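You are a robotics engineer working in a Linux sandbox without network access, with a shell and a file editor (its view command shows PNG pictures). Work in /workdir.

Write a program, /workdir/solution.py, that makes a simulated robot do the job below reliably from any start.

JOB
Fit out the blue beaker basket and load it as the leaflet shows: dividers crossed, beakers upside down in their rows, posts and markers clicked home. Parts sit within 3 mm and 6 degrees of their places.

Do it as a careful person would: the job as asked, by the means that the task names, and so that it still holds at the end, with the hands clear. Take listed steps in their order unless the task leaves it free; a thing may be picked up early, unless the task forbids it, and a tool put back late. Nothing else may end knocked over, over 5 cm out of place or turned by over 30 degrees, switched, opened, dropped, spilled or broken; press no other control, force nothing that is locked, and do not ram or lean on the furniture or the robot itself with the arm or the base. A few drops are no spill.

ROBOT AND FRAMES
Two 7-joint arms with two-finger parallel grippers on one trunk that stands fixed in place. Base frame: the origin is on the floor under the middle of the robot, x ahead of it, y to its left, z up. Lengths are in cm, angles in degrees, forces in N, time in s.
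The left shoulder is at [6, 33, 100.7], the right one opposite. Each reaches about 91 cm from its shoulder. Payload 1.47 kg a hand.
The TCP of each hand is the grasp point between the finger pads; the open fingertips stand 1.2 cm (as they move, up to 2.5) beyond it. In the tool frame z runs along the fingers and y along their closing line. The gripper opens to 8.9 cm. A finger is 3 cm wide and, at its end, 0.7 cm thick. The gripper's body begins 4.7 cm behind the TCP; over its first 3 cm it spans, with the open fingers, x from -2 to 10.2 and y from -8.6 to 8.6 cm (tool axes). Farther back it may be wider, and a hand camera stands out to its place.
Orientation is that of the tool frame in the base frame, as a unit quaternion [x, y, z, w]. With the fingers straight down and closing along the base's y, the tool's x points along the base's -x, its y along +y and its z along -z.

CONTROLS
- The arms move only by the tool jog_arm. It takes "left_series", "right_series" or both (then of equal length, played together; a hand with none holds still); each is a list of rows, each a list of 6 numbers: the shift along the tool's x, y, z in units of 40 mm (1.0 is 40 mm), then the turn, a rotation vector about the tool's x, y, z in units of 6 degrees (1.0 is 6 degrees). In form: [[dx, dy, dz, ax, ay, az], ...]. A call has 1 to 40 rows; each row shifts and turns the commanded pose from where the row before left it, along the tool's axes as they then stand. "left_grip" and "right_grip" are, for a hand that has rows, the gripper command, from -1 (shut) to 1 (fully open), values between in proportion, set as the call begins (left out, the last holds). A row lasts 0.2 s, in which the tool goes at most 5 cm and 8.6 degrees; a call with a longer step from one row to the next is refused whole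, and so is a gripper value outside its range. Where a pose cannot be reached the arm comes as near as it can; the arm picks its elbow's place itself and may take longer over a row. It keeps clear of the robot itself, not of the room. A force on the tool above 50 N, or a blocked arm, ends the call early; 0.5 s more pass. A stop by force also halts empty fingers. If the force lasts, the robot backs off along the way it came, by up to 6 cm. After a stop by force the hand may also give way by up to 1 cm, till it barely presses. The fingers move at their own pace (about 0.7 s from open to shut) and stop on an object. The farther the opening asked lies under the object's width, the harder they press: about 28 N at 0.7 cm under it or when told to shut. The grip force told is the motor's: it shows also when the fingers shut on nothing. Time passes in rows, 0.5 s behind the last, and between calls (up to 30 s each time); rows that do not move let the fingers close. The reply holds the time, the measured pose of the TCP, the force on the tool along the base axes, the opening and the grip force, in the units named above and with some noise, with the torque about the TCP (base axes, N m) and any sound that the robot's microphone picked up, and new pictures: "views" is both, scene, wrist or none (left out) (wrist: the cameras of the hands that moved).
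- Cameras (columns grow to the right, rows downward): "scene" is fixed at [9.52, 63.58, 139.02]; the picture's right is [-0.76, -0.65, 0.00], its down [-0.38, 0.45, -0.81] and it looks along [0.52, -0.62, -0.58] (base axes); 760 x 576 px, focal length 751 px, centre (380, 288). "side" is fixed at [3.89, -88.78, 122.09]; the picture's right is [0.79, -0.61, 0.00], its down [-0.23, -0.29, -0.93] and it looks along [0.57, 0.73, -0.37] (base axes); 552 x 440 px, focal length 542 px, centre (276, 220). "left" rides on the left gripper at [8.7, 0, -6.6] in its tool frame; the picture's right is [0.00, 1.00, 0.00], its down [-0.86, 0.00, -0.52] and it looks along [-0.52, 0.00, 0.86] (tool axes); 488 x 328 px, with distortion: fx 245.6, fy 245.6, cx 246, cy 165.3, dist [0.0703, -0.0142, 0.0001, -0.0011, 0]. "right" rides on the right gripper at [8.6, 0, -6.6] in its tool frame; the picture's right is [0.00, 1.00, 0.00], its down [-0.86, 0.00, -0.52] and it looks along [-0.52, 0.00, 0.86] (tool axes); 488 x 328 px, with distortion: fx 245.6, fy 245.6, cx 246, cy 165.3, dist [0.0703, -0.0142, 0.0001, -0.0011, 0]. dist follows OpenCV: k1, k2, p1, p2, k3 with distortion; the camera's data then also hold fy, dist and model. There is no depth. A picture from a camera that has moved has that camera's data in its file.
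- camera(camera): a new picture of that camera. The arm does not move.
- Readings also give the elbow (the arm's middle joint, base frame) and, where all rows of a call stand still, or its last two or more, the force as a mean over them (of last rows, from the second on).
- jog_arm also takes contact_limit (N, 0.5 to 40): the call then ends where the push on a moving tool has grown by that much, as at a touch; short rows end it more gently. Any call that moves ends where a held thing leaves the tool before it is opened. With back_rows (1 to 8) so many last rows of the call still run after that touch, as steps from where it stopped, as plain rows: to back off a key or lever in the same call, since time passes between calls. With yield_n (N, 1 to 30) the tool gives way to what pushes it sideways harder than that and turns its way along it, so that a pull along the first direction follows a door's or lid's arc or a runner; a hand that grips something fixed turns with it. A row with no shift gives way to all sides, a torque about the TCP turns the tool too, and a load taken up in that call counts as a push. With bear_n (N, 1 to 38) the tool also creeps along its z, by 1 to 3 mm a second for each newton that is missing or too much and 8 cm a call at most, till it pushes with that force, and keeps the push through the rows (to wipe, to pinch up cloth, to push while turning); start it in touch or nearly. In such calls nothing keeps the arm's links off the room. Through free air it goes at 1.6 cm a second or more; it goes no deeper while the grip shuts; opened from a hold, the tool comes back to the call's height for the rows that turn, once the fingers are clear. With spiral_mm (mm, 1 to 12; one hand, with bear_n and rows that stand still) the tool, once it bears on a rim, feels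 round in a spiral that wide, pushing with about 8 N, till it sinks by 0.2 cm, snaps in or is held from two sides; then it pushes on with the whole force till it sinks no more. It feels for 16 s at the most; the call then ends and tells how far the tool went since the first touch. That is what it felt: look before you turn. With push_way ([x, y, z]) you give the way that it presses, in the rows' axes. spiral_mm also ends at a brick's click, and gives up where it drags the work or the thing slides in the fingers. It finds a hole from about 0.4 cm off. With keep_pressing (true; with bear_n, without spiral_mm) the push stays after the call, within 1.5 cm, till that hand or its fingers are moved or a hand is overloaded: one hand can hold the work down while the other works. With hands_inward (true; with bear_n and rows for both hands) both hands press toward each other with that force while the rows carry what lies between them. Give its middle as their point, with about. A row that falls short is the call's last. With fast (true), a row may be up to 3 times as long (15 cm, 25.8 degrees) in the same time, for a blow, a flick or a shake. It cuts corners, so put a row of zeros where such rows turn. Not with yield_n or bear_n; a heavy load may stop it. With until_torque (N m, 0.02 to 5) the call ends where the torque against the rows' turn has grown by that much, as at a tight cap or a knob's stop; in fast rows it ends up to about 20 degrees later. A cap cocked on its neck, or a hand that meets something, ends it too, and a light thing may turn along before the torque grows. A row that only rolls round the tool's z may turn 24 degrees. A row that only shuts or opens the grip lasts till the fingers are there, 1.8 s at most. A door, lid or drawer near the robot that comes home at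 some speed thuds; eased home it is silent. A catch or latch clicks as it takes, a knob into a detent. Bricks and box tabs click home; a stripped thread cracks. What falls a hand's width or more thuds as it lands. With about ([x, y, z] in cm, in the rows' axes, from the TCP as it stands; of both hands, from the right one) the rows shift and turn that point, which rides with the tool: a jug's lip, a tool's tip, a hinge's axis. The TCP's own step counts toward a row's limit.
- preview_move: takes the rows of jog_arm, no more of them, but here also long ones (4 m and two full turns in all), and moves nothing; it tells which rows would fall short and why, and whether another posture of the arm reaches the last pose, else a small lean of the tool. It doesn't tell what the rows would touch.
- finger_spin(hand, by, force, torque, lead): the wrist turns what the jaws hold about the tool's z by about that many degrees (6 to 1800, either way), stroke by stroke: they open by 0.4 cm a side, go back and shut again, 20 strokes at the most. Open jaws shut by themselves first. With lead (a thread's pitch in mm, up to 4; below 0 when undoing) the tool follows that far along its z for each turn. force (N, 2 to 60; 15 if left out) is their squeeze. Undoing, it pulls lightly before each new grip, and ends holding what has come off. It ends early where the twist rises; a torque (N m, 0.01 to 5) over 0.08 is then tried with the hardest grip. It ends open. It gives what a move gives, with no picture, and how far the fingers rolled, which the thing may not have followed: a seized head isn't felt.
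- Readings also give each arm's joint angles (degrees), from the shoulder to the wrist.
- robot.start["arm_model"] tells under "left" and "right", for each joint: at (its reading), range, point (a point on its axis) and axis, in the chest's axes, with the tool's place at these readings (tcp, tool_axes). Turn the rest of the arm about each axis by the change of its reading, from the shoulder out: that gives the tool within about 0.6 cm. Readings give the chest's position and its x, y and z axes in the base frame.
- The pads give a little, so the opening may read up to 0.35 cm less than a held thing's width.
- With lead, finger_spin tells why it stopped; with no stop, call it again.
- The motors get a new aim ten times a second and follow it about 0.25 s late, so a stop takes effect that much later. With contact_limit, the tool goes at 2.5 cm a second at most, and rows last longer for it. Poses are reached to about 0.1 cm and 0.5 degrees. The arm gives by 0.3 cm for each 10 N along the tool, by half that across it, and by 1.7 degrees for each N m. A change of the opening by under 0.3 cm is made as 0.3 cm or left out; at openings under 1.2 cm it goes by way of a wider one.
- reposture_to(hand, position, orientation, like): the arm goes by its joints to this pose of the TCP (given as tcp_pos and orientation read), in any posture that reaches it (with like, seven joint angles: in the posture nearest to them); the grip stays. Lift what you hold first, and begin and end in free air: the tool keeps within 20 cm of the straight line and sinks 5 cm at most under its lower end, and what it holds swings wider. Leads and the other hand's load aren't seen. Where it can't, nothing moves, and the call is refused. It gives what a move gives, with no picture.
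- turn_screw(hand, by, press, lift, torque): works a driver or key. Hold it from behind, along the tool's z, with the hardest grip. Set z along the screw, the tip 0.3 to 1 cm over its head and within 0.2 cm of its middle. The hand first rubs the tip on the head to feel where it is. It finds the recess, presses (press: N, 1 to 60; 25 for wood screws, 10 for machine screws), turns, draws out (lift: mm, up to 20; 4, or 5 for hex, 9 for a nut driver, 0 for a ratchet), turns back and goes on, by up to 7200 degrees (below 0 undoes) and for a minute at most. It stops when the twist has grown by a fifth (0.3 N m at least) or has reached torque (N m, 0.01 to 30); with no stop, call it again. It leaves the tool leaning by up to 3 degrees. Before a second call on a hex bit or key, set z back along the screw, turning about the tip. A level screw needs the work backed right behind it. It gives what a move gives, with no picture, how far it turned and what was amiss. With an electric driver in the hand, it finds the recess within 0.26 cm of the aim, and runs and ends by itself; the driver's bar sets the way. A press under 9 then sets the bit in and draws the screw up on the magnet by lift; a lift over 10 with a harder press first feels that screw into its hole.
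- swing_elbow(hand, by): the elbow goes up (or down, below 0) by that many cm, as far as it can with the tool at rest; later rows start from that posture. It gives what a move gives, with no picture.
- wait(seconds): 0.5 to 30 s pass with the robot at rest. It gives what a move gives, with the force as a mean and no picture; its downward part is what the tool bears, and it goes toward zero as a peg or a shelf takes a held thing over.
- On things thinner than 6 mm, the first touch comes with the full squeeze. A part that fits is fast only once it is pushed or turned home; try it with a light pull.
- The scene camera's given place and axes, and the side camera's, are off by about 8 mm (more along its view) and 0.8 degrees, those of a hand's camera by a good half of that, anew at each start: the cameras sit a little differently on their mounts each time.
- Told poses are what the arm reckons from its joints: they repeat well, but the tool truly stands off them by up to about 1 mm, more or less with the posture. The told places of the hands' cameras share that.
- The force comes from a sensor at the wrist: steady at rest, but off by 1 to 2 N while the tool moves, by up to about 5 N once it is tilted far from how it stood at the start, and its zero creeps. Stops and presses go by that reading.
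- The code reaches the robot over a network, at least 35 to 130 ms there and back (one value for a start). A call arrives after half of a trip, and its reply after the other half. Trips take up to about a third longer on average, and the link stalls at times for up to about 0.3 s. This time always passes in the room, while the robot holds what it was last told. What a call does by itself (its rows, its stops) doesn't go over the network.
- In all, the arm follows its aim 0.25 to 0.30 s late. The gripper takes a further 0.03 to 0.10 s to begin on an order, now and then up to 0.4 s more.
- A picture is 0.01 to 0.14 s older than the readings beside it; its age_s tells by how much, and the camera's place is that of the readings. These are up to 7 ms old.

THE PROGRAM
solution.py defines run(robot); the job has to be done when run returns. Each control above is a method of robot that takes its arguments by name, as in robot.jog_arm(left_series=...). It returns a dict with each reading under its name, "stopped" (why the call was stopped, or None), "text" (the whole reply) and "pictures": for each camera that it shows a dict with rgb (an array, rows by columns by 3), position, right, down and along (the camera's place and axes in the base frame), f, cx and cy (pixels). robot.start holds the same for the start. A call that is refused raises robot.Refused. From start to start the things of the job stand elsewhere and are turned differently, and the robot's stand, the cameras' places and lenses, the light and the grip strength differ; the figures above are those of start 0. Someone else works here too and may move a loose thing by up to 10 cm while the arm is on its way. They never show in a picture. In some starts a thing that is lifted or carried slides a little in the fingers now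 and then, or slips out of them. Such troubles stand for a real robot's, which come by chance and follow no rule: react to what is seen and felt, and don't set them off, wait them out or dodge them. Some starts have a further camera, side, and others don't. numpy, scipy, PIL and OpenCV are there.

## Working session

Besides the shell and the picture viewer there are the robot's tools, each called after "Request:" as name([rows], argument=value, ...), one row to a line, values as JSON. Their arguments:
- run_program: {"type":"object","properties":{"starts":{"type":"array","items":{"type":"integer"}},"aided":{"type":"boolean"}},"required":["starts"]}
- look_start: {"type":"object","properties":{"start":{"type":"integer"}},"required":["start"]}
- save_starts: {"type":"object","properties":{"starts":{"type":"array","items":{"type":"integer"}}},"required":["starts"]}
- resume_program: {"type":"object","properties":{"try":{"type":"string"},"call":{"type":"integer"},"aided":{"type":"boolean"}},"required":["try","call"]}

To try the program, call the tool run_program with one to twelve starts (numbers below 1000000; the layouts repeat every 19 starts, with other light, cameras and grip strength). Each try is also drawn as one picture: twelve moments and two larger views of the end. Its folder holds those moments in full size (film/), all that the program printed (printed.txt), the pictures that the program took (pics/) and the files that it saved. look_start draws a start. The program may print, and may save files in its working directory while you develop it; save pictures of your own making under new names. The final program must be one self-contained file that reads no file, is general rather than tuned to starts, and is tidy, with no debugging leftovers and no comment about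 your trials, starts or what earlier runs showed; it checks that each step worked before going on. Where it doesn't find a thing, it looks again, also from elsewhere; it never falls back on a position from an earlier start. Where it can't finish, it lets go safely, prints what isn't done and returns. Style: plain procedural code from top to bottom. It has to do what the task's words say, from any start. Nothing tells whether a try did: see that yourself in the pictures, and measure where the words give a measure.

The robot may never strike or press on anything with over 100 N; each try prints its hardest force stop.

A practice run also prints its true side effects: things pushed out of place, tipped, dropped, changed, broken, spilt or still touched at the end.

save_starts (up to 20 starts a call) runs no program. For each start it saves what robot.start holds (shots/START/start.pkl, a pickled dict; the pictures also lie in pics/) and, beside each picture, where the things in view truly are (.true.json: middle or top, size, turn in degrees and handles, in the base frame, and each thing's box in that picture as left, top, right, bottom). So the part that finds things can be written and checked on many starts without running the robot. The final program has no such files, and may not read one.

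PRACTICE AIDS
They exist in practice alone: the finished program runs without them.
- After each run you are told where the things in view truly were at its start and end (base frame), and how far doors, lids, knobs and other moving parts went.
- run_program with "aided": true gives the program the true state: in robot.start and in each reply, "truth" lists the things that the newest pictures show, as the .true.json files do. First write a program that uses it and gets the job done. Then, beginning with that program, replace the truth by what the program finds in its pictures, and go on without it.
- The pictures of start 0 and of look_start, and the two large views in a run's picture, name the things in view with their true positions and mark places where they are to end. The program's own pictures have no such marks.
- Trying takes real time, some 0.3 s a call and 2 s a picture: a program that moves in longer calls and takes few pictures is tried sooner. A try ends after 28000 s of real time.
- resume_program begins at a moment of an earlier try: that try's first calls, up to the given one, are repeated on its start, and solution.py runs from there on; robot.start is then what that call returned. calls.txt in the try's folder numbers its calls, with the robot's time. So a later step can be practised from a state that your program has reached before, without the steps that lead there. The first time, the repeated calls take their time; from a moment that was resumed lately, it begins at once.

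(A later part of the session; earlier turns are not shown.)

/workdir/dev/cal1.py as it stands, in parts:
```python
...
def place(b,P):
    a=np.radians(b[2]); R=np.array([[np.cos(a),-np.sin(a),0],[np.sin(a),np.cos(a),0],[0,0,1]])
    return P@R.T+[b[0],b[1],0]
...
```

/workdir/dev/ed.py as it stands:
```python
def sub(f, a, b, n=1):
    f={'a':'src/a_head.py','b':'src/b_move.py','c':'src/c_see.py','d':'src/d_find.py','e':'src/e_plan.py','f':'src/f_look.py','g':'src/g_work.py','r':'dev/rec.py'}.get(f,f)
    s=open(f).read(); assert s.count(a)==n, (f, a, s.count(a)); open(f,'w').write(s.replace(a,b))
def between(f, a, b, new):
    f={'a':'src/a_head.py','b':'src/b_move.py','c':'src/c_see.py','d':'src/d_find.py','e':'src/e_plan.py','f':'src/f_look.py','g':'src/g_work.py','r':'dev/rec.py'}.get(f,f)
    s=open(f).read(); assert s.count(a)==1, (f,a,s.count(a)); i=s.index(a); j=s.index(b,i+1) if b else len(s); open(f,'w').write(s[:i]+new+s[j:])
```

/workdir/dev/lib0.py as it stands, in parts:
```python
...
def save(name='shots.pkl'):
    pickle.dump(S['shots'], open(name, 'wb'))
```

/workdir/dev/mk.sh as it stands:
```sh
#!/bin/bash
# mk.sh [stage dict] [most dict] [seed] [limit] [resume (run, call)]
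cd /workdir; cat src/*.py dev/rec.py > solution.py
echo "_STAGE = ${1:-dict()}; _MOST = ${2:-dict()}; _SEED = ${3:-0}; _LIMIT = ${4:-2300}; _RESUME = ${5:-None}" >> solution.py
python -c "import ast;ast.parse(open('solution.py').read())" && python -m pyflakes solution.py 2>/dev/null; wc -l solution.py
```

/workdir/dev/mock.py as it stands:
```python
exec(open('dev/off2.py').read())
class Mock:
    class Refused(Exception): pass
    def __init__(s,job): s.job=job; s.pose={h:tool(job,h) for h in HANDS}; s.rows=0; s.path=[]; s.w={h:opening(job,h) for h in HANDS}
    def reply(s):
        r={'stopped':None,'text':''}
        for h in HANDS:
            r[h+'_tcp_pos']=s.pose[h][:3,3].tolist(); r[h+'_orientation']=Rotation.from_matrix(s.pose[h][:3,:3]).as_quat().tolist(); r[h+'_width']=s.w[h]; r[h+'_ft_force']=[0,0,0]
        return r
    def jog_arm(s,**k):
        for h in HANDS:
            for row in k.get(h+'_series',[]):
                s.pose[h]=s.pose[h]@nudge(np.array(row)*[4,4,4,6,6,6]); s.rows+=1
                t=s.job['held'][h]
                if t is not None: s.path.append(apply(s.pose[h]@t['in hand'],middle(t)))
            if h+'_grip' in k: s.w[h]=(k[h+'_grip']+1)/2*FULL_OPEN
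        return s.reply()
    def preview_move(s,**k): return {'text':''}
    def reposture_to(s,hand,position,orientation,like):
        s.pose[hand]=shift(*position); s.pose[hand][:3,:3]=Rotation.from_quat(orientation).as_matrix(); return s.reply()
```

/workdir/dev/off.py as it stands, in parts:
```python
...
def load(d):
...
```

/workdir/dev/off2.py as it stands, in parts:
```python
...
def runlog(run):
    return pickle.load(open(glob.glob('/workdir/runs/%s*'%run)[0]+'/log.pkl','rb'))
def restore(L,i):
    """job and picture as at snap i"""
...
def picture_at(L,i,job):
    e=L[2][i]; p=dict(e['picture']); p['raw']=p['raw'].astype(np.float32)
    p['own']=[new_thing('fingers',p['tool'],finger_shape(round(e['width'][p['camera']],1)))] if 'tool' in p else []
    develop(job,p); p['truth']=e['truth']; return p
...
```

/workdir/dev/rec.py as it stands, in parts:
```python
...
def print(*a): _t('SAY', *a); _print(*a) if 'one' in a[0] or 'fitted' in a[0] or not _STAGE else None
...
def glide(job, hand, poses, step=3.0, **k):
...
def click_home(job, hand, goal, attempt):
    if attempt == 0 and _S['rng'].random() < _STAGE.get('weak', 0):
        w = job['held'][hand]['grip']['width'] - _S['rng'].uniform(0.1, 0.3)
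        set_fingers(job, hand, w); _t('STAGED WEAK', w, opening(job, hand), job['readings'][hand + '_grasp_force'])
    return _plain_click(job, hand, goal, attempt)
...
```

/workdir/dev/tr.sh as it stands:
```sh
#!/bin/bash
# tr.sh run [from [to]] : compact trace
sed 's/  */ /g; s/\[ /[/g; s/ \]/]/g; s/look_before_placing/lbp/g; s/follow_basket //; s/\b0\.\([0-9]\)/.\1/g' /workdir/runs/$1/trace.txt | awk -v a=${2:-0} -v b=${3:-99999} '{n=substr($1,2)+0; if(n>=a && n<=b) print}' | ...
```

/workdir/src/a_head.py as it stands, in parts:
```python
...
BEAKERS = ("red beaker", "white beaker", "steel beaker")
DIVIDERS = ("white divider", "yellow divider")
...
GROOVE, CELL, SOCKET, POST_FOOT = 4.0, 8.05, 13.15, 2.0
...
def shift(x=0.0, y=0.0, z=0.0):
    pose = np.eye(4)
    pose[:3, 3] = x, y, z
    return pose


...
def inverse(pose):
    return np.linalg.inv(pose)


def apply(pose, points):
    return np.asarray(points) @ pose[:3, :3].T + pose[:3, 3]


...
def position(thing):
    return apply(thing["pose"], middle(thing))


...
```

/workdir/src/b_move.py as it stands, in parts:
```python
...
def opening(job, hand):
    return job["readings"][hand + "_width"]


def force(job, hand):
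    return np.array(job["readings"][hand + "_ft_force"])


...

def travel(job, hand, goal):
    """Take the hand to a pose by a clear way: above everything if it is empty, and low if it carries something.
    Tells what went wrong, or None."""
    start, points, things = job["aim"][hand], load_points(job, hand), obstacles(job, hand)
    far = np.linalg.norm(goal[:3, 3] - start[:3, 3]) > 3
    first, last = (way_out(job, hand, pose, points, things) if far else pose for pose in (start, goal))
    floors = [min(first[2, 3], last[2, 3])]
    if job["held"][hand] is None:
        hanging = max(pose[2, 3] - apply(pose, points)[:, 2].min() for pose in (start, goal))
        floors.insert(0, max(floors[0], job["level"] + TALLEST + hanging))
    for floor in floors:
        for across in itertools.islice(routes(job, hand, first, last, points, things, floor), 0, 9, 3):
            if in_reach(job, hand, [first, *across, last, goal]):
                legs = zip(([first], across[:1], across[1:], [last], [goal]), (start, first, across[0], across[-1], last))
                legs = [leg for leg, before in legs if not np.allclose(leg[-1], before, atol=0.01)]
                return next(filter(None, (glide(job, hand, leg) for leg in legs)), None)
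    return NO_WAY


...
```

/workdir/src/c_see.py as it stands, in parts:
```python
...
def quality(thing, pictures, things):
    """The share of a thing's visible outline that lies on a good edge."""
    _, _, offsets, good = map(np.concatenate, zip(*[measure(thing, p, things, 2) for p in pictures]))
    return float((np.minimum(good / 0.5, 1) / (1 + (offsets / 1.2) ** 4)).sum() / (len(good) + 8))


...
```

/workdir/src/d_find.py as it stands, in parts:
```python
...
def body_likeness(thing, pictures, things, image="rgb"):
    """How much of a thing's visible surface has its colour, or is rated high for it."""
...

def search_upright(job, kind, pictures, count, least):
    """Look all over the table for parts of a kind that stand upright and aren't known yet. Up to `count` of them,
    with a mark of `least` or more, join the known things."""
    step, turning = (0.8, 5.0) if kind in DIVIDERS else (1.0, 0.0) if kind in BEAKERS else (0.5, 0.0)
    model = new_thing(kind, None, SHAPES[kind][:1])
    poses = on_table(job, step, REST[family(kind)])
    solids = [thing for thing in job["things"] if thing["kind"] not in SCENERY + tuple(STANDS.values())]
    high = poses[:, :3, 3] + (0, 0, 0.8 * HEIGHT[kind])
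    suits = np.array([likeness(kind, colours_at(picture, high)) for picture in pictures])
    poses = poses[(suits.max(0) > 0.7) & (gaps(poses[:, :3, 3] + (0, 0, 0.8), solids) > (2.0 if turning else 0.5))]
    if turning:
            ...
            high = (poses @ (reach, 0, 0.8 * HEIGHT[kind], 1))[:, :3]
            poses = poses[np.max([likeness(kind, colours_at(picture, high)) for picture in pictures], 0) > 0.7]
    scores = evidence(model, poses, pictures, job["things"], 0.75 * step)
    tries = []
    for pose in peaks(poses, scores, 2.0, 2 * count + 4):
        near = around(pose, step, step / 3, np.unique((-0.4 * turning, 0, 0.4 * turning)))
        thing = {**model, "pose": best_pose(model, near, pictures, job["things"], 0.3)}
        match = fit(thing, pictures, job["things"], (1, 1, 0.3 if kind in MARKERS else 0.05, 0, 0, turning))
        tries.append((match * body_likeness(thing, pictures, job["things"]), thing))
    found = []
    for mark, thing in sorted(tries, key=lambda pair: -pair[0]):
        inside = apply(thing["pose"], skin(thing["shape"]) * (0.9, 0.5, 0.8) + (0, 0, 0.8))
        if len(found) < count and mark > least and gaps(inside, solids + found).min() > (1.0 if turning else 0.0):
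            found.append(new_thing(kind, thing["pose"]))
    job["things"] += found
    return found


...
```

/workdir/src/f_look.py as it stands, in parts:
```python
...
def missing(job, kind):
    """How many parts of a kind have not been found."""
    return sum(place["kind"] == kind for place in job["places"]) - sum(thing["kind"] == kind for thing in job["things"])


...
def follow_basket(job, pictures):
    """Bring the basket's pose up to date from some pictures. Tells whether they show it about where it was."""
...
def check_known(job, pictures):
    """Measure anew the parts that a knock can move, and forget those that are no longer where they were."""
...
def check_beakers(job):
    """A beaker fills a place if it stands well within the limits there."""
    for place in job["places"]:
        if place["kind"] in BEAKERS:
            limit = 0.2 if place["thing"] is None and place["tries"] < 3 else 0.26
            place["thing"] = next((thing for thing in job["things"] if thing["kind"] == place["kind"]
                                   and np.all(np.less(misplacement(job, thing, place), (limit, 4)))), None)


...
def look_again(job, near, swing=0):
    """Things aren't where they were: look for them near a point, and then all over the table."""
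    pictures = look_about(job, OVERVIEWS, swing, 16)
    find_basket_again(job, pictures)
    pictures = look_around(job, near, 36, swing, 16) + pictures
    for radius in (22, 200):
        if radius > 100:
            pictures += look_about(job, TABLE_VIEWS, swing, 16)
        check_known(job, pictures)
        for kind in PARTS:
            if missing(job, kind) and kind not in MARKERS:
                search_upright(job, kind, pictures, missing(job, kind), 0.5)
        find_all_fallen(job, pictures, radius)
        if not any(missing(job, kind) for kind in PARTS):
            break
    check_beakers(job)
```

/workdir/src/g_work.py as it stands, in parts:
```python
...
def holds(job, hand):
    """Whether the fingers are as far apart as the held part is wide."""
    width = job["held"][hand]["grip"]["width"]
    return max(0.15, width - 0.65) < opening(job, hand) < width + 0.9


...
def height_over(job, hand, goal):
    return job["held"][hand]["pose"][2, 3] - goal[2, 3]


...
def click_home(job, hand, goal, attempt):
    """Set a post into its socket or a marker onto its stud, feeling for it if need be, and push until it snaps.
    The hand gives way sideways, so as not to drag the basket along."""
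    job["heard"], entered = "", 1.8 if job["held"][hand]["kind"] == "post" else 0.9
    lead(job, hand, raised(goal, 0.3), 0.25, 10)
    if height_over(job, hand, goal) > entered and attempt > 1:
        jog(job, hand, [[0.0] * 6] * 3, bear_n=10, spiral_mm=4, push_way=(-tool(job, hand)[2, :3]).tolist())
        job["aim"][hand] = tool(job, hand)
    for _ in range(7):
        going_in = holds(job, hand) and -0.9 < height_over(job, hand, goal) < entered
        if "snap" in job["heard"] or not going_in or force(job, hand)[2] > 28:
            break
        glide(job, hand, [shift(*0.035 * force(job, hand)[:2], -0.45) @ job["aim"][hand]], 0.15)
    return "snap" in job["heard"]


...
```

```bash
cd /workdir && cat dev/u22.py; for s in 100 102; do dev/tr.sh 019_start$s | grep -E "fit finish" | cut -c1-120; dev/tr.sh 019_start$s | tail -16; done
```

```text
exec(open('dev/off2.py').read())
import itertools
PL=[p for p in places() if p['kind'] in BEAKERS]
def frame(e):
    T=e['truth'] or []; B=[t for t in T if t['name']=='beaker basket']
    if not B: return None
    b=[p for k,p,*_ in e['things'] if k=='basket'][0]
    return shift(*B[0]['centre'][:2],74)@turn('z',heading(b))@shift(.35), b
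for run in sys.argv[1:]:
  for d in sorted(glob.glob('runs/%s*'%run)):
    s,l,sn=pickle.load(open(d+'/log.pkl','rb')); print(d)
    first={}; 
    for i,e in enumerate(sn):
        if e['who']=='finish' and i+1<len(sn):
            e2=dict(sn[i+1]); e2['truth']=e['truth']; f=frame(e2)
            if f is None: continue
            for k,p in enumerate(PL):
                c=[apply(inverse(f[0]),t['centre'])[:2]-p['pose'][:2,3] for t in e['truth'] if t['name']==p['kind']]
                c=[x for x in c if np.linalg.norm(x)<1.5]
                o=[apply(inverse(f[1]),q[:3,3])[:2]-p['pose'][:2,3] for kk,q,*_ in e2['things'] if kk==p['kind']]
                o=[x for x in o if np.linalg.norm(x)<1.5]
                if c and k not in first: first[k]=(c[0],o[0] if o else np.zeros(2)+9)
    e=dict(sn[-1]); e['truth']=sum([x['truth'] or [] for x in sn[-4:]],[]); f=frame(e)
    out=[]
    for k,p in enumerate(PL):
        c=[apply(inverse(f[0]),t['centre'])[:2]-p['pose'][:2,3] for t in e['truth'] if t['name']==p['kind']]
        c=[x for x in c if np.linalg.norm(x)<1.5]
        if c and k in first: out.append('%+.0f%+.0f(%+.0f%+.0f)>%+.0f%+.0f=%.1f'%(*(first[k][0]*10),*(first[k][1]*10),*(c[0]*10),np.linalg.norm(c[0])*10))
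    print('  ',' '.join(out))
[175 283s] fit finish red beaker q .79 [-.01 -.01 0. 0. 0. 0.] T [-.09 .06 -.04] tilt 180/180
[199 319s] fit finish red beaker q .73 [-.06 -.04 0. 0. 0. 0.] T [-.02 -.03 -.04] tilt 180/180
[221 351s] fit finish red beaker q .66 [-.08 .01 0. 0. 0. 0.] T [-.05 -.01 -.04] tilt 180/180
[245 390s] fit finish white beaker q .66 [-.06 -.03 0. 0. 0. 0.] T [-.13 .03 -.04] tilt 180/180
[268 425s] fit finish white beaker q .59 [-.05 -.02 0. 0. 0. 0.] T [-.09 -.06 -.04] tilt 180/180
[293 459s] fit finish white beaker q .52 [-.03 -.03 0. 0. 0. 0.] T [-.02 -.11 -.04] tilt 180/180
[312 486s] fit finish steel beaker q .76 [.02 -.02 0. 0. 0. 0.] T [-.03 0. .01] tilt 180/180
[335 520s] fit finish steel beaker q .80 [-.01 .03 0. 0. 0. 0.] T [-.07 .03 .01] tilt 180/180
[356 550s] fit finish steel beaker q .81 [-.04 .04 0. 0. 0. 0.] T [.01 -.03 .01] tilt 180/180
[608 983s] glide click_home l err [.16 -.15 .99] F [-5.1 6.1 18.4] w 2.01
[608 983s] SEAT True off [.02 -.01 .1] F [-5.1 6.1 18.4] ['snap']
[611 987s] done put None
[628 1016s] pics run [82, 83, 84, 85]
[628 1016s] fit basket q .47 [.02 -.03 0. 0. 0. .03] T [-.04 -0. .01] tilt 0/0
[628 1016s] known red beaker q .84 b .94 [64.1 -17.4 79.3] T [-.12 0. 0.] tilt 180/180
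[628 1016s] known red beaker q .78 b .90 [63.8 -9.4 79.3] T [-.04 .03 -0.] tilt 180/180
[628 1016s] known red beaker q .81 b .93 [63.5 -1.3 79.3] T [-.1 .02 .02] tilt 180/180
[628 1016s] known white beaker q .76 b .82 [56. -17.7 78.8] T [-.01 -.02 0.] tilt 180/180
[628 1016s] known white beaker q .73 b .80 [55.7 -9.6 78.8] T [-.07 -.04 .03] tilt 180/180
[628 1016s] known white beaker q .77 b .77 [55.3 -1.6 78.8] T [-0. .06 .01] tilt 180/180
[628 1016s] known steel beaker q .83 b .86 [48.1 -18. 78.3] T [.1 -.01 .04] tilt 180/180
[628 1016s] known steel beaker q .72 b .83 [47.8 -10. 78.3] T [.05 .02 .04] tilt 180/180
[628 1016s] known steel beaker q .76 b .89 [47.5 -1.9 78.3] T [.01 -.03 .04] tilt 180/180
[630 1023s] SAY The basket is fitted out and loaded.
[630 1023s] ERR mm 1 1 0 1 1 1 1 1 1 3 1 0 0 - - 1 0
[230 380s] fit finish red beaker q .72 [-0. -.02 0. 0. 0. 0.] T [.06 -.08 -.08] tilt 180/180
[248 409s] fit finish red beaker q .51 [0. -.01 0. 0. 0. 0.] T [-.16 .01 -.08] tilt 180/180
[266 435s] fit finish red beaker q .59 [.01 -.01 0. 0. 0. 0.] T [-.13 -.01 -.08] tilt 180/180
[284 461s] fit finish white beaker q .69 [-.09 -.04 0. 0. 0. 0.] T [-.13 -.02 -.08] tilt 180/180
[343 568s] fit finish white beaker q .78 [.09 0. 0. 0. 0. 0.] T [.12 .03 -.08] tilt 180/180
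[362 596s] fit finish white beaker q .69 [.03 .08 0. 0. 0. 0.] T [.05 .07 -.08] tilt 180/180
[383 626s] fit finish steel beaker q .83 [.02 -.01 0. 0. 0. 0.] T [.05 -.02 -.03] tilt 180/180
[402 654s] fit finish steel beaker q .73 [.02 .04 0. 0. 0. 0.] T [-.01 .06 -.03] tilt 180/180
[423 689s] fit finish steel beaker q .81 [-.01 .01 0. 0. 0. 0.] T [.07 -.06 -.03] tilt 180/180
[819 1362s] glide press_home l 30 STOP err [.18 -.17 2.51] F [-.7 .1 3.2] w .0
[820 1364s] TROUBLE press_home True
[820 1364s] done put None
[837 1399s] pics run [126, 127, 128, 129]
[837 1399s] fit basket q .49 [.04 .01 0. 0. 0. .12] T [-.07 .09 -.03] tilt 0/0
[837 1399s] known red beaker q .85 b .92 [70.1 -3.1 79.3] T [-.02 -0. -.03] tilt 180/180
[837 1399s] known red beaker q .81 b .89 [70.2 4.8 79.3] T [-.08 .02 -.03] tilt 180/180
[837 1399s] known red beaker q .88 b .93 [70.1 12.8 79.3] T [-.02 .08 -.03] tilt 180/180
[837 1399s] known white beaker q .75 b .84 [62. -3.3 78.8] T [-.05 -.04 .02] tilt 180/180
[837 1399s] known white beaker q .81 b .81 [62.1 4.8 78.8] T [-.04 .05 -.03] tilt 180/180
[837 1399s] known white beaker q .82 b .78 [62.1 12.7 78.8] T [-.04 .05 -.03] tilt 180/180
[837 1399s] known steel beaker q .87 b .85 [54. -3.3 78.3] T [.03 -.02 -0.] tilt 180/180
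[837 1399s] known steel beaker q .78 b .84 [54.1 4.7 78.3] T [.08 -.02 -.02] tilt 180/180
[837 1399s] known steel beaker q .82 b .87 [54. 12.8 78.3] T [.01 .03 -0.] tilt 180/180
[839 1405s] SAY The basket is fitted out and loaded.
[839 1405s] ERR mm 1 0 0 0 3 1 1 1 1 1 1 1 1 0 - - 1
```

```bash
cd /workdir && python dev/u22.py 019_start100 019_start102 018 017 2>&1 | cut -c1-220; dev/tr.sh 019_start102 210 232
```

```text
runs/019_start100
   -0+0(+1+0)>-0+0=0.2 -1+0(-0-0)>-1-0=1.0 +0+0(+1-0)>+0+0=0.4 -1+0(-1+0)>-2+0=1.6 -0+1(-0-0)>-0+1=1.0 -2+0(-2-1)>-2-0=2.5 -0+1(+0+0)>-1+0=1.2 -0+0(+0-0)>-0-0=0.1 -1+1(+0-0)>+0+1=0.5
runs/019_start102
   -1+2(-0+1)>-1+3=2.7 +1+0(+0+0)>+1+1=1.4 -0-0(-0-1)>-1-0=1.1 -1-1(-2-0)>-0+1=0.7 -1-0(+1+0)>-1+0=0.5 -1-0(+1-0)>-1-0=0.7 -1+0(-0-0)>-1+0=1.1 +0-0(+0+0)>-1-0=1.0 -1+1(-0+0)>-1+0=1.1
runs/018_start21
   +1+0(+1-0)>+0-0=0.4 -1+1(-0+1)>-1+1=1.6 -1+0(+0+1)>-0+1=0.7 +0-2(+0-1)>+1-1=1.7 +0-1(+0-0)>+1-1=1.1 -2-0(-0-0)>-2-1=2.3 -0+1(+1+1)>+0+0=0.4 -0-2(+1-1)>+0-2=2.2 -0-1(+0+1)>-0-1=0.7
runs/018_start22
   -0+1(+0+0)>+1+2=2.0 +0+1(+1-0)>+0+0=0.5 -2+0(-0-1)>-1-0=1.5 -1+0(-0-0)>-0+0=0.5 -0+1(+0+0)>-0+1=1.1 -2+0(-1-1)>-2-1=2.1 -1-0(-1-0)>-1-1=1.1 -1+0(-0+0)>-1+0=1.1 -1-0(+1-1)>-0-1=1.1
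runs/018_start23
   -1+1(-1-0)>-1-0=1.5 +0+0(+0-0)>-1-1=1.1 +1-0(+0-1)>+0-2=2.1 -1+1(-0-0)>-2+0=2.0 -1+1(-1-0)>-3-0=2.5 -2-2(-1-3)>-1-1=1.2 -1+0(+0-1)>-1-0=0.5 +0+1(-0+0)>-1+0=1.1 -0+1(-0+0)>-1-0=0.5
runs/018_start26
   -0+1(-1-0)>-0+1=1.3 +2+1(+1+1)>+2+1=2.1 -1-1(-1-1)>+0-1=0.8 -0-1(-2-1)>+0+0=0.5 +0-0(-1+0)>+0-0=0.5 -1+0(+0-1)>-1+0=1.3 -1+0(+0-1)>-0-0=0.4 +0+1(-0-0)>+0+0=0.2 +0-0(+0+0)>+0-0=0.4
runs/018_start27
   -0-1(-0-2)>-0-1=0.7 -1+1(+0-0)>-0-0=0.2 -0+2(+0+1)>+0+1=1.3 -2+0(-1-1)>-2+0=1.7 -0+1(+0-0)>-1-0=0.5 +0+0(+1-1)>+1-1=0.8 -2+1(-0+1)>-1+1=1.3 -1+1(-0+1)>-1+1=1.5 -1-0(-0-1)>+0-0=0.4
runs/018_start28
   -0+0(-0-0)>+1+1=1.2 +0+1(+0-0)>+2-0=2.1 -1+1(-1+0)>+0+1=1.1 -1+0(-1-0)>-1-1=1.1 -1-0(-0-1)>-1-1=1.1 -0+0(+0+0)>-0+0=0.5 -0+1(-0+0)>-0-0=0.4 -1+0(-1+0)>-1+0=1.1 -2+1(-1+1)>+0-1=1.2
runs/018_start29
   +1-1(+1-1)>+1-0=1.2 -1-0(-1-0)>-1+0=1.0 -1-1(-1-1)>-1-0=1.2 +0-1(-0+1)>+1+1=0.8 -1-0(-0+0)>-1+0=0.5 +1-1(+1+1)>+0+1=0.6 -0+1(+0+1)>+0+0=0.4 +1-1(+1-0)>+1-1=1.5 +0-1(+0-0)>-0-1=0.7
runs/018_start32
   -1+1(-0+0)>-1+1=1.7 -1+1(-1+1)>-1+1=1.3 -1+1(+0+0)>-1+0=1.0 -1-1(-0-1)>-2+0=1.7 -1+1(-1+0)>-1+1=1.8 -1-1(+0-1)>-0-1=0.7 +0+0(+1-0)>-0+1=0.5 -2-0(-1-0)>-1+0=1.0 -1-1(+0-0)>-1-0=1.0
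runs/018_start33
   -0+0(-1+0)>-1+2=1.9 -0-0(+0-0)>-0+1=1.1 -1+0(-1+0)>-2+1=2.2 +0-1(+0-1)>+1+1=0.8 +0-0(-0-0)>-1+0=0.5 -1+1(-1+1)>-2+2=2.2 +1-1(+1-1)>+1-1=1.3 +0+0(+0-0)>+0-0=0.1 -0-2(-0-1)>-0-2=1.6
runs/018_start34
   -1+2(-1+0)>-1+2=1.9 -0+0(+0-1)>-1-1=1.3 -1+1(-0+1)>-1+1=1.4 -1+0(-0+0)>-0+2=1.5 -1-1(+0-1)>-0-1=1.1 -1+0(-1-1)>-2-0=1.7 -1-0(-1-1)>-1-1=1.1 -0+1(+1+1)>-0+1=0.8 -1-2(-0-1)>-1-2=2.0
runs/018_start49
   -1-1(+1-1)>-1-2=2.0 -1-1(+0+0)>-1-1=1.5 -1+0(+0+0)>+0-2=1.6 -1-1(-1-0)>-2+0=1.6 -1-1(-1+0)>-1-0=0.5 -1-1(+0-1)>-0-1=0.7 -2+1(+0+0)>-2+2=3.2 -2+1(-1-0)>-1+2=2.2 -1+0(-0-1)>+0+0=0.5
runs/018_start54
   -1+2(+0+0)>+0+2=1.8 -1+0(-1-1)>-1+0=1.0 -0-0(+0-1)>+1-0=0.7 -0-1(+1-1)>+1-1=1.0 -1-0(-0-1)>+0-0=0.5 -1+0(+0-1)>-1+0=0.9 -1+0(-0-0)>-1+0=0.7 -1+1(-0-0)>+0+1=0.7 -1+1(-0+0)>-1+0=1.3
runs/017_start31
   -1-0(+1-0)>+0-0=0.4 -1+0(-1+1)>+0+0=0.1 -0-0(+0-0)>-0-0=0.4 +1+0(+1+1)>+2+0=1.7 -0+1(-0-0)>-1-0=0.5 -1+0(-1+0)>-1+0=0.8 -2+0(-0-0)>-1-1=1.1 -1+1(+0+0)>-0-0=0.2 -0+1(+0+1)>-0+0=0.3
runs/017_start36
   -2+0(-1+0)>-2+0=2.2 -0-0(+0-1)>-0-0=0.2 -1+0(-1+0)>-1+0=0.9 -1-1(-1-1)>-2-1=1.7 -1+1(-0+1)>-0+1=1.1 +0+1(+1-0)>+1+0=0.8 -0-0(+0-1)>-1-0=1.2 -1-1(-0-1)>-1+0=1.0 -1+1(-0-0)>-1+1=1.1
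runs/017_start39
   -1+2(-0+1)>-0+2=2.2 +0+0(+1-1)>+0+1=0.7 -1+1(-1+0)>-2+0=1.7 -1+0(-0-0)>-1+0=1.0 -1+1(-1+0)>-0+1=1.1 -1+0(-0+0)>-0+0=0.5 -1+0(-0-0)>-0+1=0.9 -1+0(+0-1)>+0+0=0.3 -1+1(-0+1)>-1+1=1.1
runs/017_start43
   -1+0(-1+0)>-1-1=1.8 +0+0(-0+0)>-1-1=1.1 -1+0(-0+0)>-1-1=1.1 -1+0(-1+0)>-1+0=1.0 -1-0(-1+1)>-1-0=0.5 +0+0(+1+1)>-0+0=0.4 -1+1(+0+0)>-1+1=1.7 -0+0(+1+1)>-0+0=0.3 -1+1(-0+1)>-1+1=1.1
runs/017_start44
   -1-0(-1-0)>-1-0=0.8 -1-1(-1-1)>-1-1=1.3 +1+2(+1+1)>+1+2=1.9 -0+1(+0-1)>-0+0=0.5 -1+1(-0-0)>-1-0=0.5 +0-0(-0-1)>+0-2=1.6 +0-1(+1-1)>+0-1=0.8 -0+1(+0+0)>+0+1=0.7 +1+0(+0-0)>+1-1=1.1
runs/017_start76
   -0-1(+0-0)>-1-2=2.5 -0-1(+0-1)>-0-2=2.5 +1+0(+1+0)>+1-1=1.8 +1+1(-1+0)>-2+0=2.0 -1-0(-1+0)>-2-0=1.5 -0-1(-0+0)>-0-1=0.5 -0+1(-0+1)>-1+2=2.4 +0+0(-0-0)>-1+0=1.1 -0+0(-0+0)>+0+1=1.1
[213 353s] pic 33 left take
[213 353s] fit take red beaker q .92 [.2 .1 0. 0. 0. 0.] T [.14 -.07 .03] tilt 180/180
[215 359s] grip l 4.99 26.0
[221 367s] pic 34 left lbp
[221 367s] fit basket q .71 [-.02 -.07 0. 0. 0. -.14] T [-.01 .02 -.03] tilt 0/0
[221 367s] fit measure_in_hand red beaker q .75 [-.03 -0. -.05 .13 .46 -0.] T [.03 -.03 .04] tilt 179/180
[222 370s] glide lead l 4 err [-.06 -.15 .15] F [.7 -.6 -.7] w 4.99
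[223 372s] glide lead l 3 STOP err [.01 -.14 .79] F [.4 -.5 .2] w 4.99
[224 373s] glide lead l 4 err [0. -.04 -.02] F [.3 -.5 -.6] w 4.99
[225 375s] glide lead l 3 STOP err [.01 -.03 .83] F [.2 -.7 .2] w 4.99
[226 376s] glide lead l 4 err [0. .03 -.04] F [.1 -.4 -.6] w 4.99
[227 378s] glide lead l 3 STOP err [0. .01 .84] F [.3 -.4 -.1] w 4.99
[227 378s] SEAT True off [-.01 .08 .14] F [.3 -.4 -.1] []
[230 380s] pic 35 left finish
[230 380s] fit basket q .75 [-.01 -.03 0. 0. 0. .01] T [-.02 -.01 -.03] tilt 0/0
[230 380s] fit finish red beaker q .72 [-0. -.02 0. 0. 0. 0.] T [.06 -.08 -.08] tilt 180/180
[230 380s] done put None
[230 380s] WORK red beaker 1
[230 380s] TAKE red beaker left tilt 4->5 yaw -150->180 w 5.0 cost .5(.0) from [68.2 34.6 79.1] to [70.2 4.8 74.5]
```

```bash
cd /workdir && cat > dev/u29.py <<'EOF'
exec(open('dev/off2.py').read())
# final check: measured misplacement against the truth (frame from basket + posts + dividers)
R=[]
for d in sorted(glob.glob('runs/01[6-9]_*')):
    try: L=runlog(d.split('/')[1])
    except Exception: continue
    sn=L[2]
    if [e['who'] for e in sn[-4:]]!=['look_about']*4 or 'fitted out' not in open(d+'/trace.txt').read(): continue
    job,_=restore(L,len(sn)-1); P=[picture_at(L,i,job) for i in range(len(sn)-4,len(sn))]
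    follow_basket(job,P); check_known(job,P)
    T={}
    for p in P:
        for t in p['truth'] or []: T[(t['name'],round(t['centre'][0]),round(t['centre'][1]))]=t
    T=list(T.values()); B=job['basket']['pose']
    ref=[apply(inverse(B),t['centre'])[:2] for t in T if t['name']=='stacking post']; ref=[r-np.sign(r)*SOCKET for r in ref]
    ref+=[apply(inverse(B),t['centre'])[:2]+(0.3,0) for t in T if t['name']=='beaker basket']
    for k in DIVIDERS:
        c=[apply(inverse(B),t['centre'])[:2] for t in T if t['name']==k]
        if len(c)==2: ref.append(np.mean(c,0))
    ref=np.mean(ref,0); row=[]
    for q in job['places']:
        if q['kind'] in BEAKERS and q['thing'] is not None:
            m=apply(inverse(B),position(q['thing']))[:2]-q['pose'][:2,3]
            t=min([apply(inverse(B),t['centre'])[:2]-q['pose'][:2,3]-ref for t in T if t['name']==q['kind']],key=np.linalg.norm)
            R.append(np.r_[m,t,q['pose'][:2,3],ref]); row.append('%.1f/%.1f'%(10*np.linalg.norm(m),10*np.linalg.norm(t)))
    print(d[5:],ref.round(2),*row)
R=np.array(R); np.save('v/final.npy',R)
m,t=R[:,:2],R[:,2:4]
print('mean m',m.mean(0),'t',t.mean(0),'sd m',m.std(0),'t',t.std(0),'diff',(m-t).mean(0),(m-t).std(0),'ref',R[:,6:].mean(0),R[:,6:].std(0))
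for lim in (.15,.17,.19,.21,.26):
    ok=np.linalg.norm(m,axis=1)<lim; print(lim,'redo per run %.2f'%((~ok).mean()*9),'worst kept',np.sort(np.linalg.norm(t[ok],axis=1))[-4:])
EOF
python dev/u29.py
```

```text
016_start64 [0.01 0.02] 0.5/0.5 1.1/0.5 1.5/0.7 0.6/1.1 0.9/0.6 0.6/0.4 0.5/1.3 0.7/1.1 0.6/0.4
016_start67 [ 0.03 -0.06] 1.2/1.0 1.4/0.7 1.2/1.0 0.7/0.7 1.1/1.0 1.9/1.6 0.4/0.0 0.2/0.7 0.5/0.0
016_start87 [0.02 0.05] 0.9/0.5 0.5/0.9 1.9/2.0 1.9/0.5 0.8/0.6 0.7/0.6 2.3/1.5 0.8/2.1 1.1/0.7
016_start94 [0.02 0.05] 1.5/1.0 0.7/1.1 0.4/1.2 0.6/0.5 1.5/1.6 1.3/1.6 0.7/0.3 1.6/0.5 0.6/0.7
017_start31 [-0.08  0.02] 0.3/0.4 0.8/0.2 0.6/0.5 1.2/1.8 0.6/0.4 1.0/0.7 0.5/0.9 1.2/0.3 0.9/0.8
017_start36 [-0.  0.] 1.1/1.4 0.9/0.9 0.6/0.2 1.0/1.3 0.5/0.6 1.0/1.3 0.3/1.0 0.4/0.5 0.4/0.2
017_start39 [-0. -0.] 1.6/2.0 0.5/0.5 1.5/1.4 0.6/0.8 1.0/1.0 0.2/0.4 0.6/0.9 0.4/0.4 0.6/0.9
017_start43 [0.01 0.03] 1.2/1.3 0.6/0.7 0.9/1.0 0.9/0.5 0.7/0.2 1.0/0.5 0.6/1.1 1.0/0.5 0.7/0.8
017_start44 [-0. -0.] 1.3/0.9 0.9/1.3 1.6/1.9 0.1/0.7 0.5/0.5 0.6/1.4 0.9/0.5 0.6/1.0 0.8/1.0
017_start76 [ 0.03 -0.  ] 1.0/0.9 1.3/1.5 1.2/1.2 0.1/1.0 0.7/1.0 0.0/0.4 0.8/1.4 0.7/0.5 0.6/0.4
018_start21 [-0.01 -0.02] 0.6/0.1 1.2/1.9 0.7/1.1 0.8/1.0 0.9/0.6 1.2/1.8 1.0/1.1 1.2/1.4 0.5/0.1
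018_start22 [0.01 0.06] 0.9/1.2 0.5/0.5 0.9/0.9 0.7/0.3 0.5/0.8 0.6/1.2 0.7/0.9 0.8/1.1 1.2/0.8
018_start23 [ 0.04 -0.03] 0.8/1.3 0.4/0.9 1.1/2.0 1.1/1.9 1.9/2.3 1.3/0.9 1.1/0.3 0.5/1.0 0.4/0.3
018_start26 [ 0.02 -0.04] 1.3/1.3 1.4/1.8 0.8/0.9 0.6/0.5 0.4/0.2 1.2/1.5 0.6/0.7 0.3/0.5 0.5/0.1
018_start27 [ 0.03 -0.02] 1.6/0.4 0.6/0.2 1.5/1.7 1.4/1.7 0.4/0.5 0.5/0.6 1.0/1.3 0.8/1.6 0.8/0.3
018_start28 [-0.03 -0.06] 0.8/1.1 2.4/2.1 0.9/1.0 2.0/1.1 2.3/1.3 0.4/0.3 0.7/0.5 1.1/1.0 1.4/1.4
018_start29 [-0.06 -0.06] 0.2/1.0 1.6/1.1 1.8/1.2 0.6/0.6 0.9/0.6 0.4/0.7 1.0/0.6 1.2/1.3 1.0/0.5
018_start32 [-0.01 -0.  ] 1.3/1.7 1.6/1.2 0.8/0.9 0.9/1.2 1.7/1.5 0.6/0.5 1.1/0.7 0.8/0.6 0.2/0.8
018_start33 [ 0.01 -0.02] 1.1/2.1 0.2/1.1 1.2/2.2 0.5/0.7 0.9/0.8 1.8/2.4 0.6/0.6 0.4/0.5 0.6/1.2
018_start34 [-0.01  0.  ] 1.5/1.5 1.3/1.1 0.8/0.7 0.7/1.4 1.4/1.2 1.2/1.2 0.9/0.9 1.2/0.9 1.2/1.9
018_start49 [ 0.02 -0.02] 0.6/0.6 0.5/0.6 1.0/0.7 0.5/0.5 0.5/0.1 1.9/1.2 1.3/1.6 1.0/1.2 0.8/0.8
018_start54 [ 0.01 -0.01] 0.7/1.5 0.8/0.7 0.5/1.2 0.6/1.3 0.3/0.9 0.3/0.5 0.0/0.5 0.3/0.5 0.8/1.0
019_start100 [-0.01  0.04] 0.9/0.4 1.0/0.8 0.6/0.7 1.4/1.2 1.0/0.5 2.0/2.1 0.4/0.8 0.8/0.5 0.6/0.6
019_start101 [0.05 0.03] 2.1/1.7 1.5/1.1 0.9/0.5 1.4/1.2 1.5/1.3 1.4/1.6 1.7/1.1 0.5/0.7 0.8/1.2
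019_start102 [ 0.02 -0.07] 1.6/2.2 0.9/1.6 0.8/0.9 0.9/0.3 0.4/0.2 0.9/0.7 0.5/0.8 1.1/0.5 0.0/0.6
mean m [-0.02 -0.  ] t [-0.03  0.01] sd m [0.07 0.07] t [0.07 0.07] diff [ 0.   -0.01] [0.05 0.05] ref [ 0. -0.] [0.03 0.04]
0.15 redo per run 1.12 worst kept [0.2  0.21 0.21 0.22]
0.17 redo per run 0.56 worst kept [0.21 0.21 0.22 0.22]
0.19 redo per run 0.32 worst kept [0.22 0.22 0.23 0.24]
0.21 redo per run 0.12 worst kept [0.22 0.22 0.23 0.24]
0.26 redo per run 0.00 worst kept [0.22 0.22 0.23 0.24]
```

```bash
cd /workdir && cat > /tmp/e2.py <<'EOF'
exec(open('dev/ed.py').read())
sub('f','''limit = 0.2 if place["thing"] is None and place["tries"] < 3 else 0.26''','''limit = 0.2 if place["tries"] < 3 else 0.26''')
sub('d','''def search_upright(job, kind, pictures, count, least):
    """Look all over the table for parts of a kind that stand upright and aren't known yet. Up to `count` of them,
    with a mark of `least` or more, join the known things."""''','''def search_upright(job, kind, pictures, count, least, witnesses=0):
    """Look all over the table for parts of a kind that stand upright and aren't known yet. Up to `count` of them
    join the known things, if their mark is `least` or more and so many pictures, each by itself, bear them out."""''')
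sub('d','''        tries.append((match * body_likeness(thing, pictures, job["things"]), thing))
    found = []''','''        if sum(quality(thing, [picture], job["things"]) > 0.5 for picture in pictures) >= witnesses:
            tries.append((match * body_likeness(thing, pictures, job["things"]), thing))
    found = []''')
sub('f','''missing(job, kind), 0.5)''','''missing(job, kind), 0.5, 3)''')
sub('g','''        going_in = holds(job, hand) and -0.9 < height_over(job, hand, goal) < entered
        if "snap" in job["heard"] or not going_in or force(job, hand)[2] > 28:
            break
        glide(job, hand, [shift(*0.035 * force(job, hand)[:2], -0.45) @ job["aim"][hand]], 0.15)
''','''        going_in = holds(job, hand) and -0.5 < height_over(job, hand, goal) < entered
        if "snap" in job["heard"] or not going_in or force(job, hand)[2] > 28:
            break
        if glide(job, hand, [shift(*0.035 * force(job, hand)[:2], -0.45) @ job["aim"][hand]], 0.15):
            break
''')
sub('b','''                legs = [leg for leg, before in legs if not np.allclose(leg[-1], before, atol=0.01)]
                return next(filter(None, (glide(job, hand, leg) for leg in legs)), None)
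''','''                return follow(job, hand, [leg for leg, before in legs if not np.allclose(leg[-1], before, atol=0.01)])
''')
sub('b','''def travel(job, hand, goal):''','''def follow(job, hand, legs):
    """Go along the legs of a way through free air. Tells what went wrong, or None."""
    for leg in legs:
        stopped = glide(job, hand, leg)
        if stopped or np.linalg.norm(force(job, hand)) > 15:
            return stopped or "the hand met something"
    return None


def travel(job, hand, goal):''')
sub('r',"w = job['held'][hand]['grip']['width'] - _S['rng'].uniform(0.1, 0.3)","w = opening(job, hand) - _S['rng'].uniform(0.22, 0.34)")
EOF
python /tmp/e2.py && dev/mk.sh "dict(divider=.25,beaker=.15,post=.35,marker=.4,weak=.25)" "dict(marker=1,post=2,divider=1,beaker=2)" 2 2900 && python dev/m1.py | tail -2
python - <<'EOF'
import pickle,glob,numpy as np
m=[]
for f in sorted(glob.glob('/workdir/runs/018_*/log.pkl'))[:6]:
    s,l,sn=pickle.load(open(f,'rb'))
    for n,k,r in l:
        if n=='jog_arm' and 'contact_limit' not in k and 'bear_n' not in k:
            h='left' if 'left_series' in k else 'right'; rows=np.array(k[h+'_series'])
            if np.abs(rows[:,:3]).max()>0.32 or np.abs(rows[:,3:]).max()>.3: m.append(np.linalg.norm(r[h+'_ft_force']))
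print(len(m),np.percentile(m,[50,90,99,100]))
EOF
```

```text
2216 solution.py
015_start74 204 red beaker None None rows 3 inset 33.1..32.2 min 32.2  zmax 7.5 t 0.2
015_start74 207 white beaker None None rows 3 inset 23.3..24.1 min 23.3  zmax 7.5 t 0.8
771 [0.59160798 1.1045361  2.02879149 8.45576726]
```

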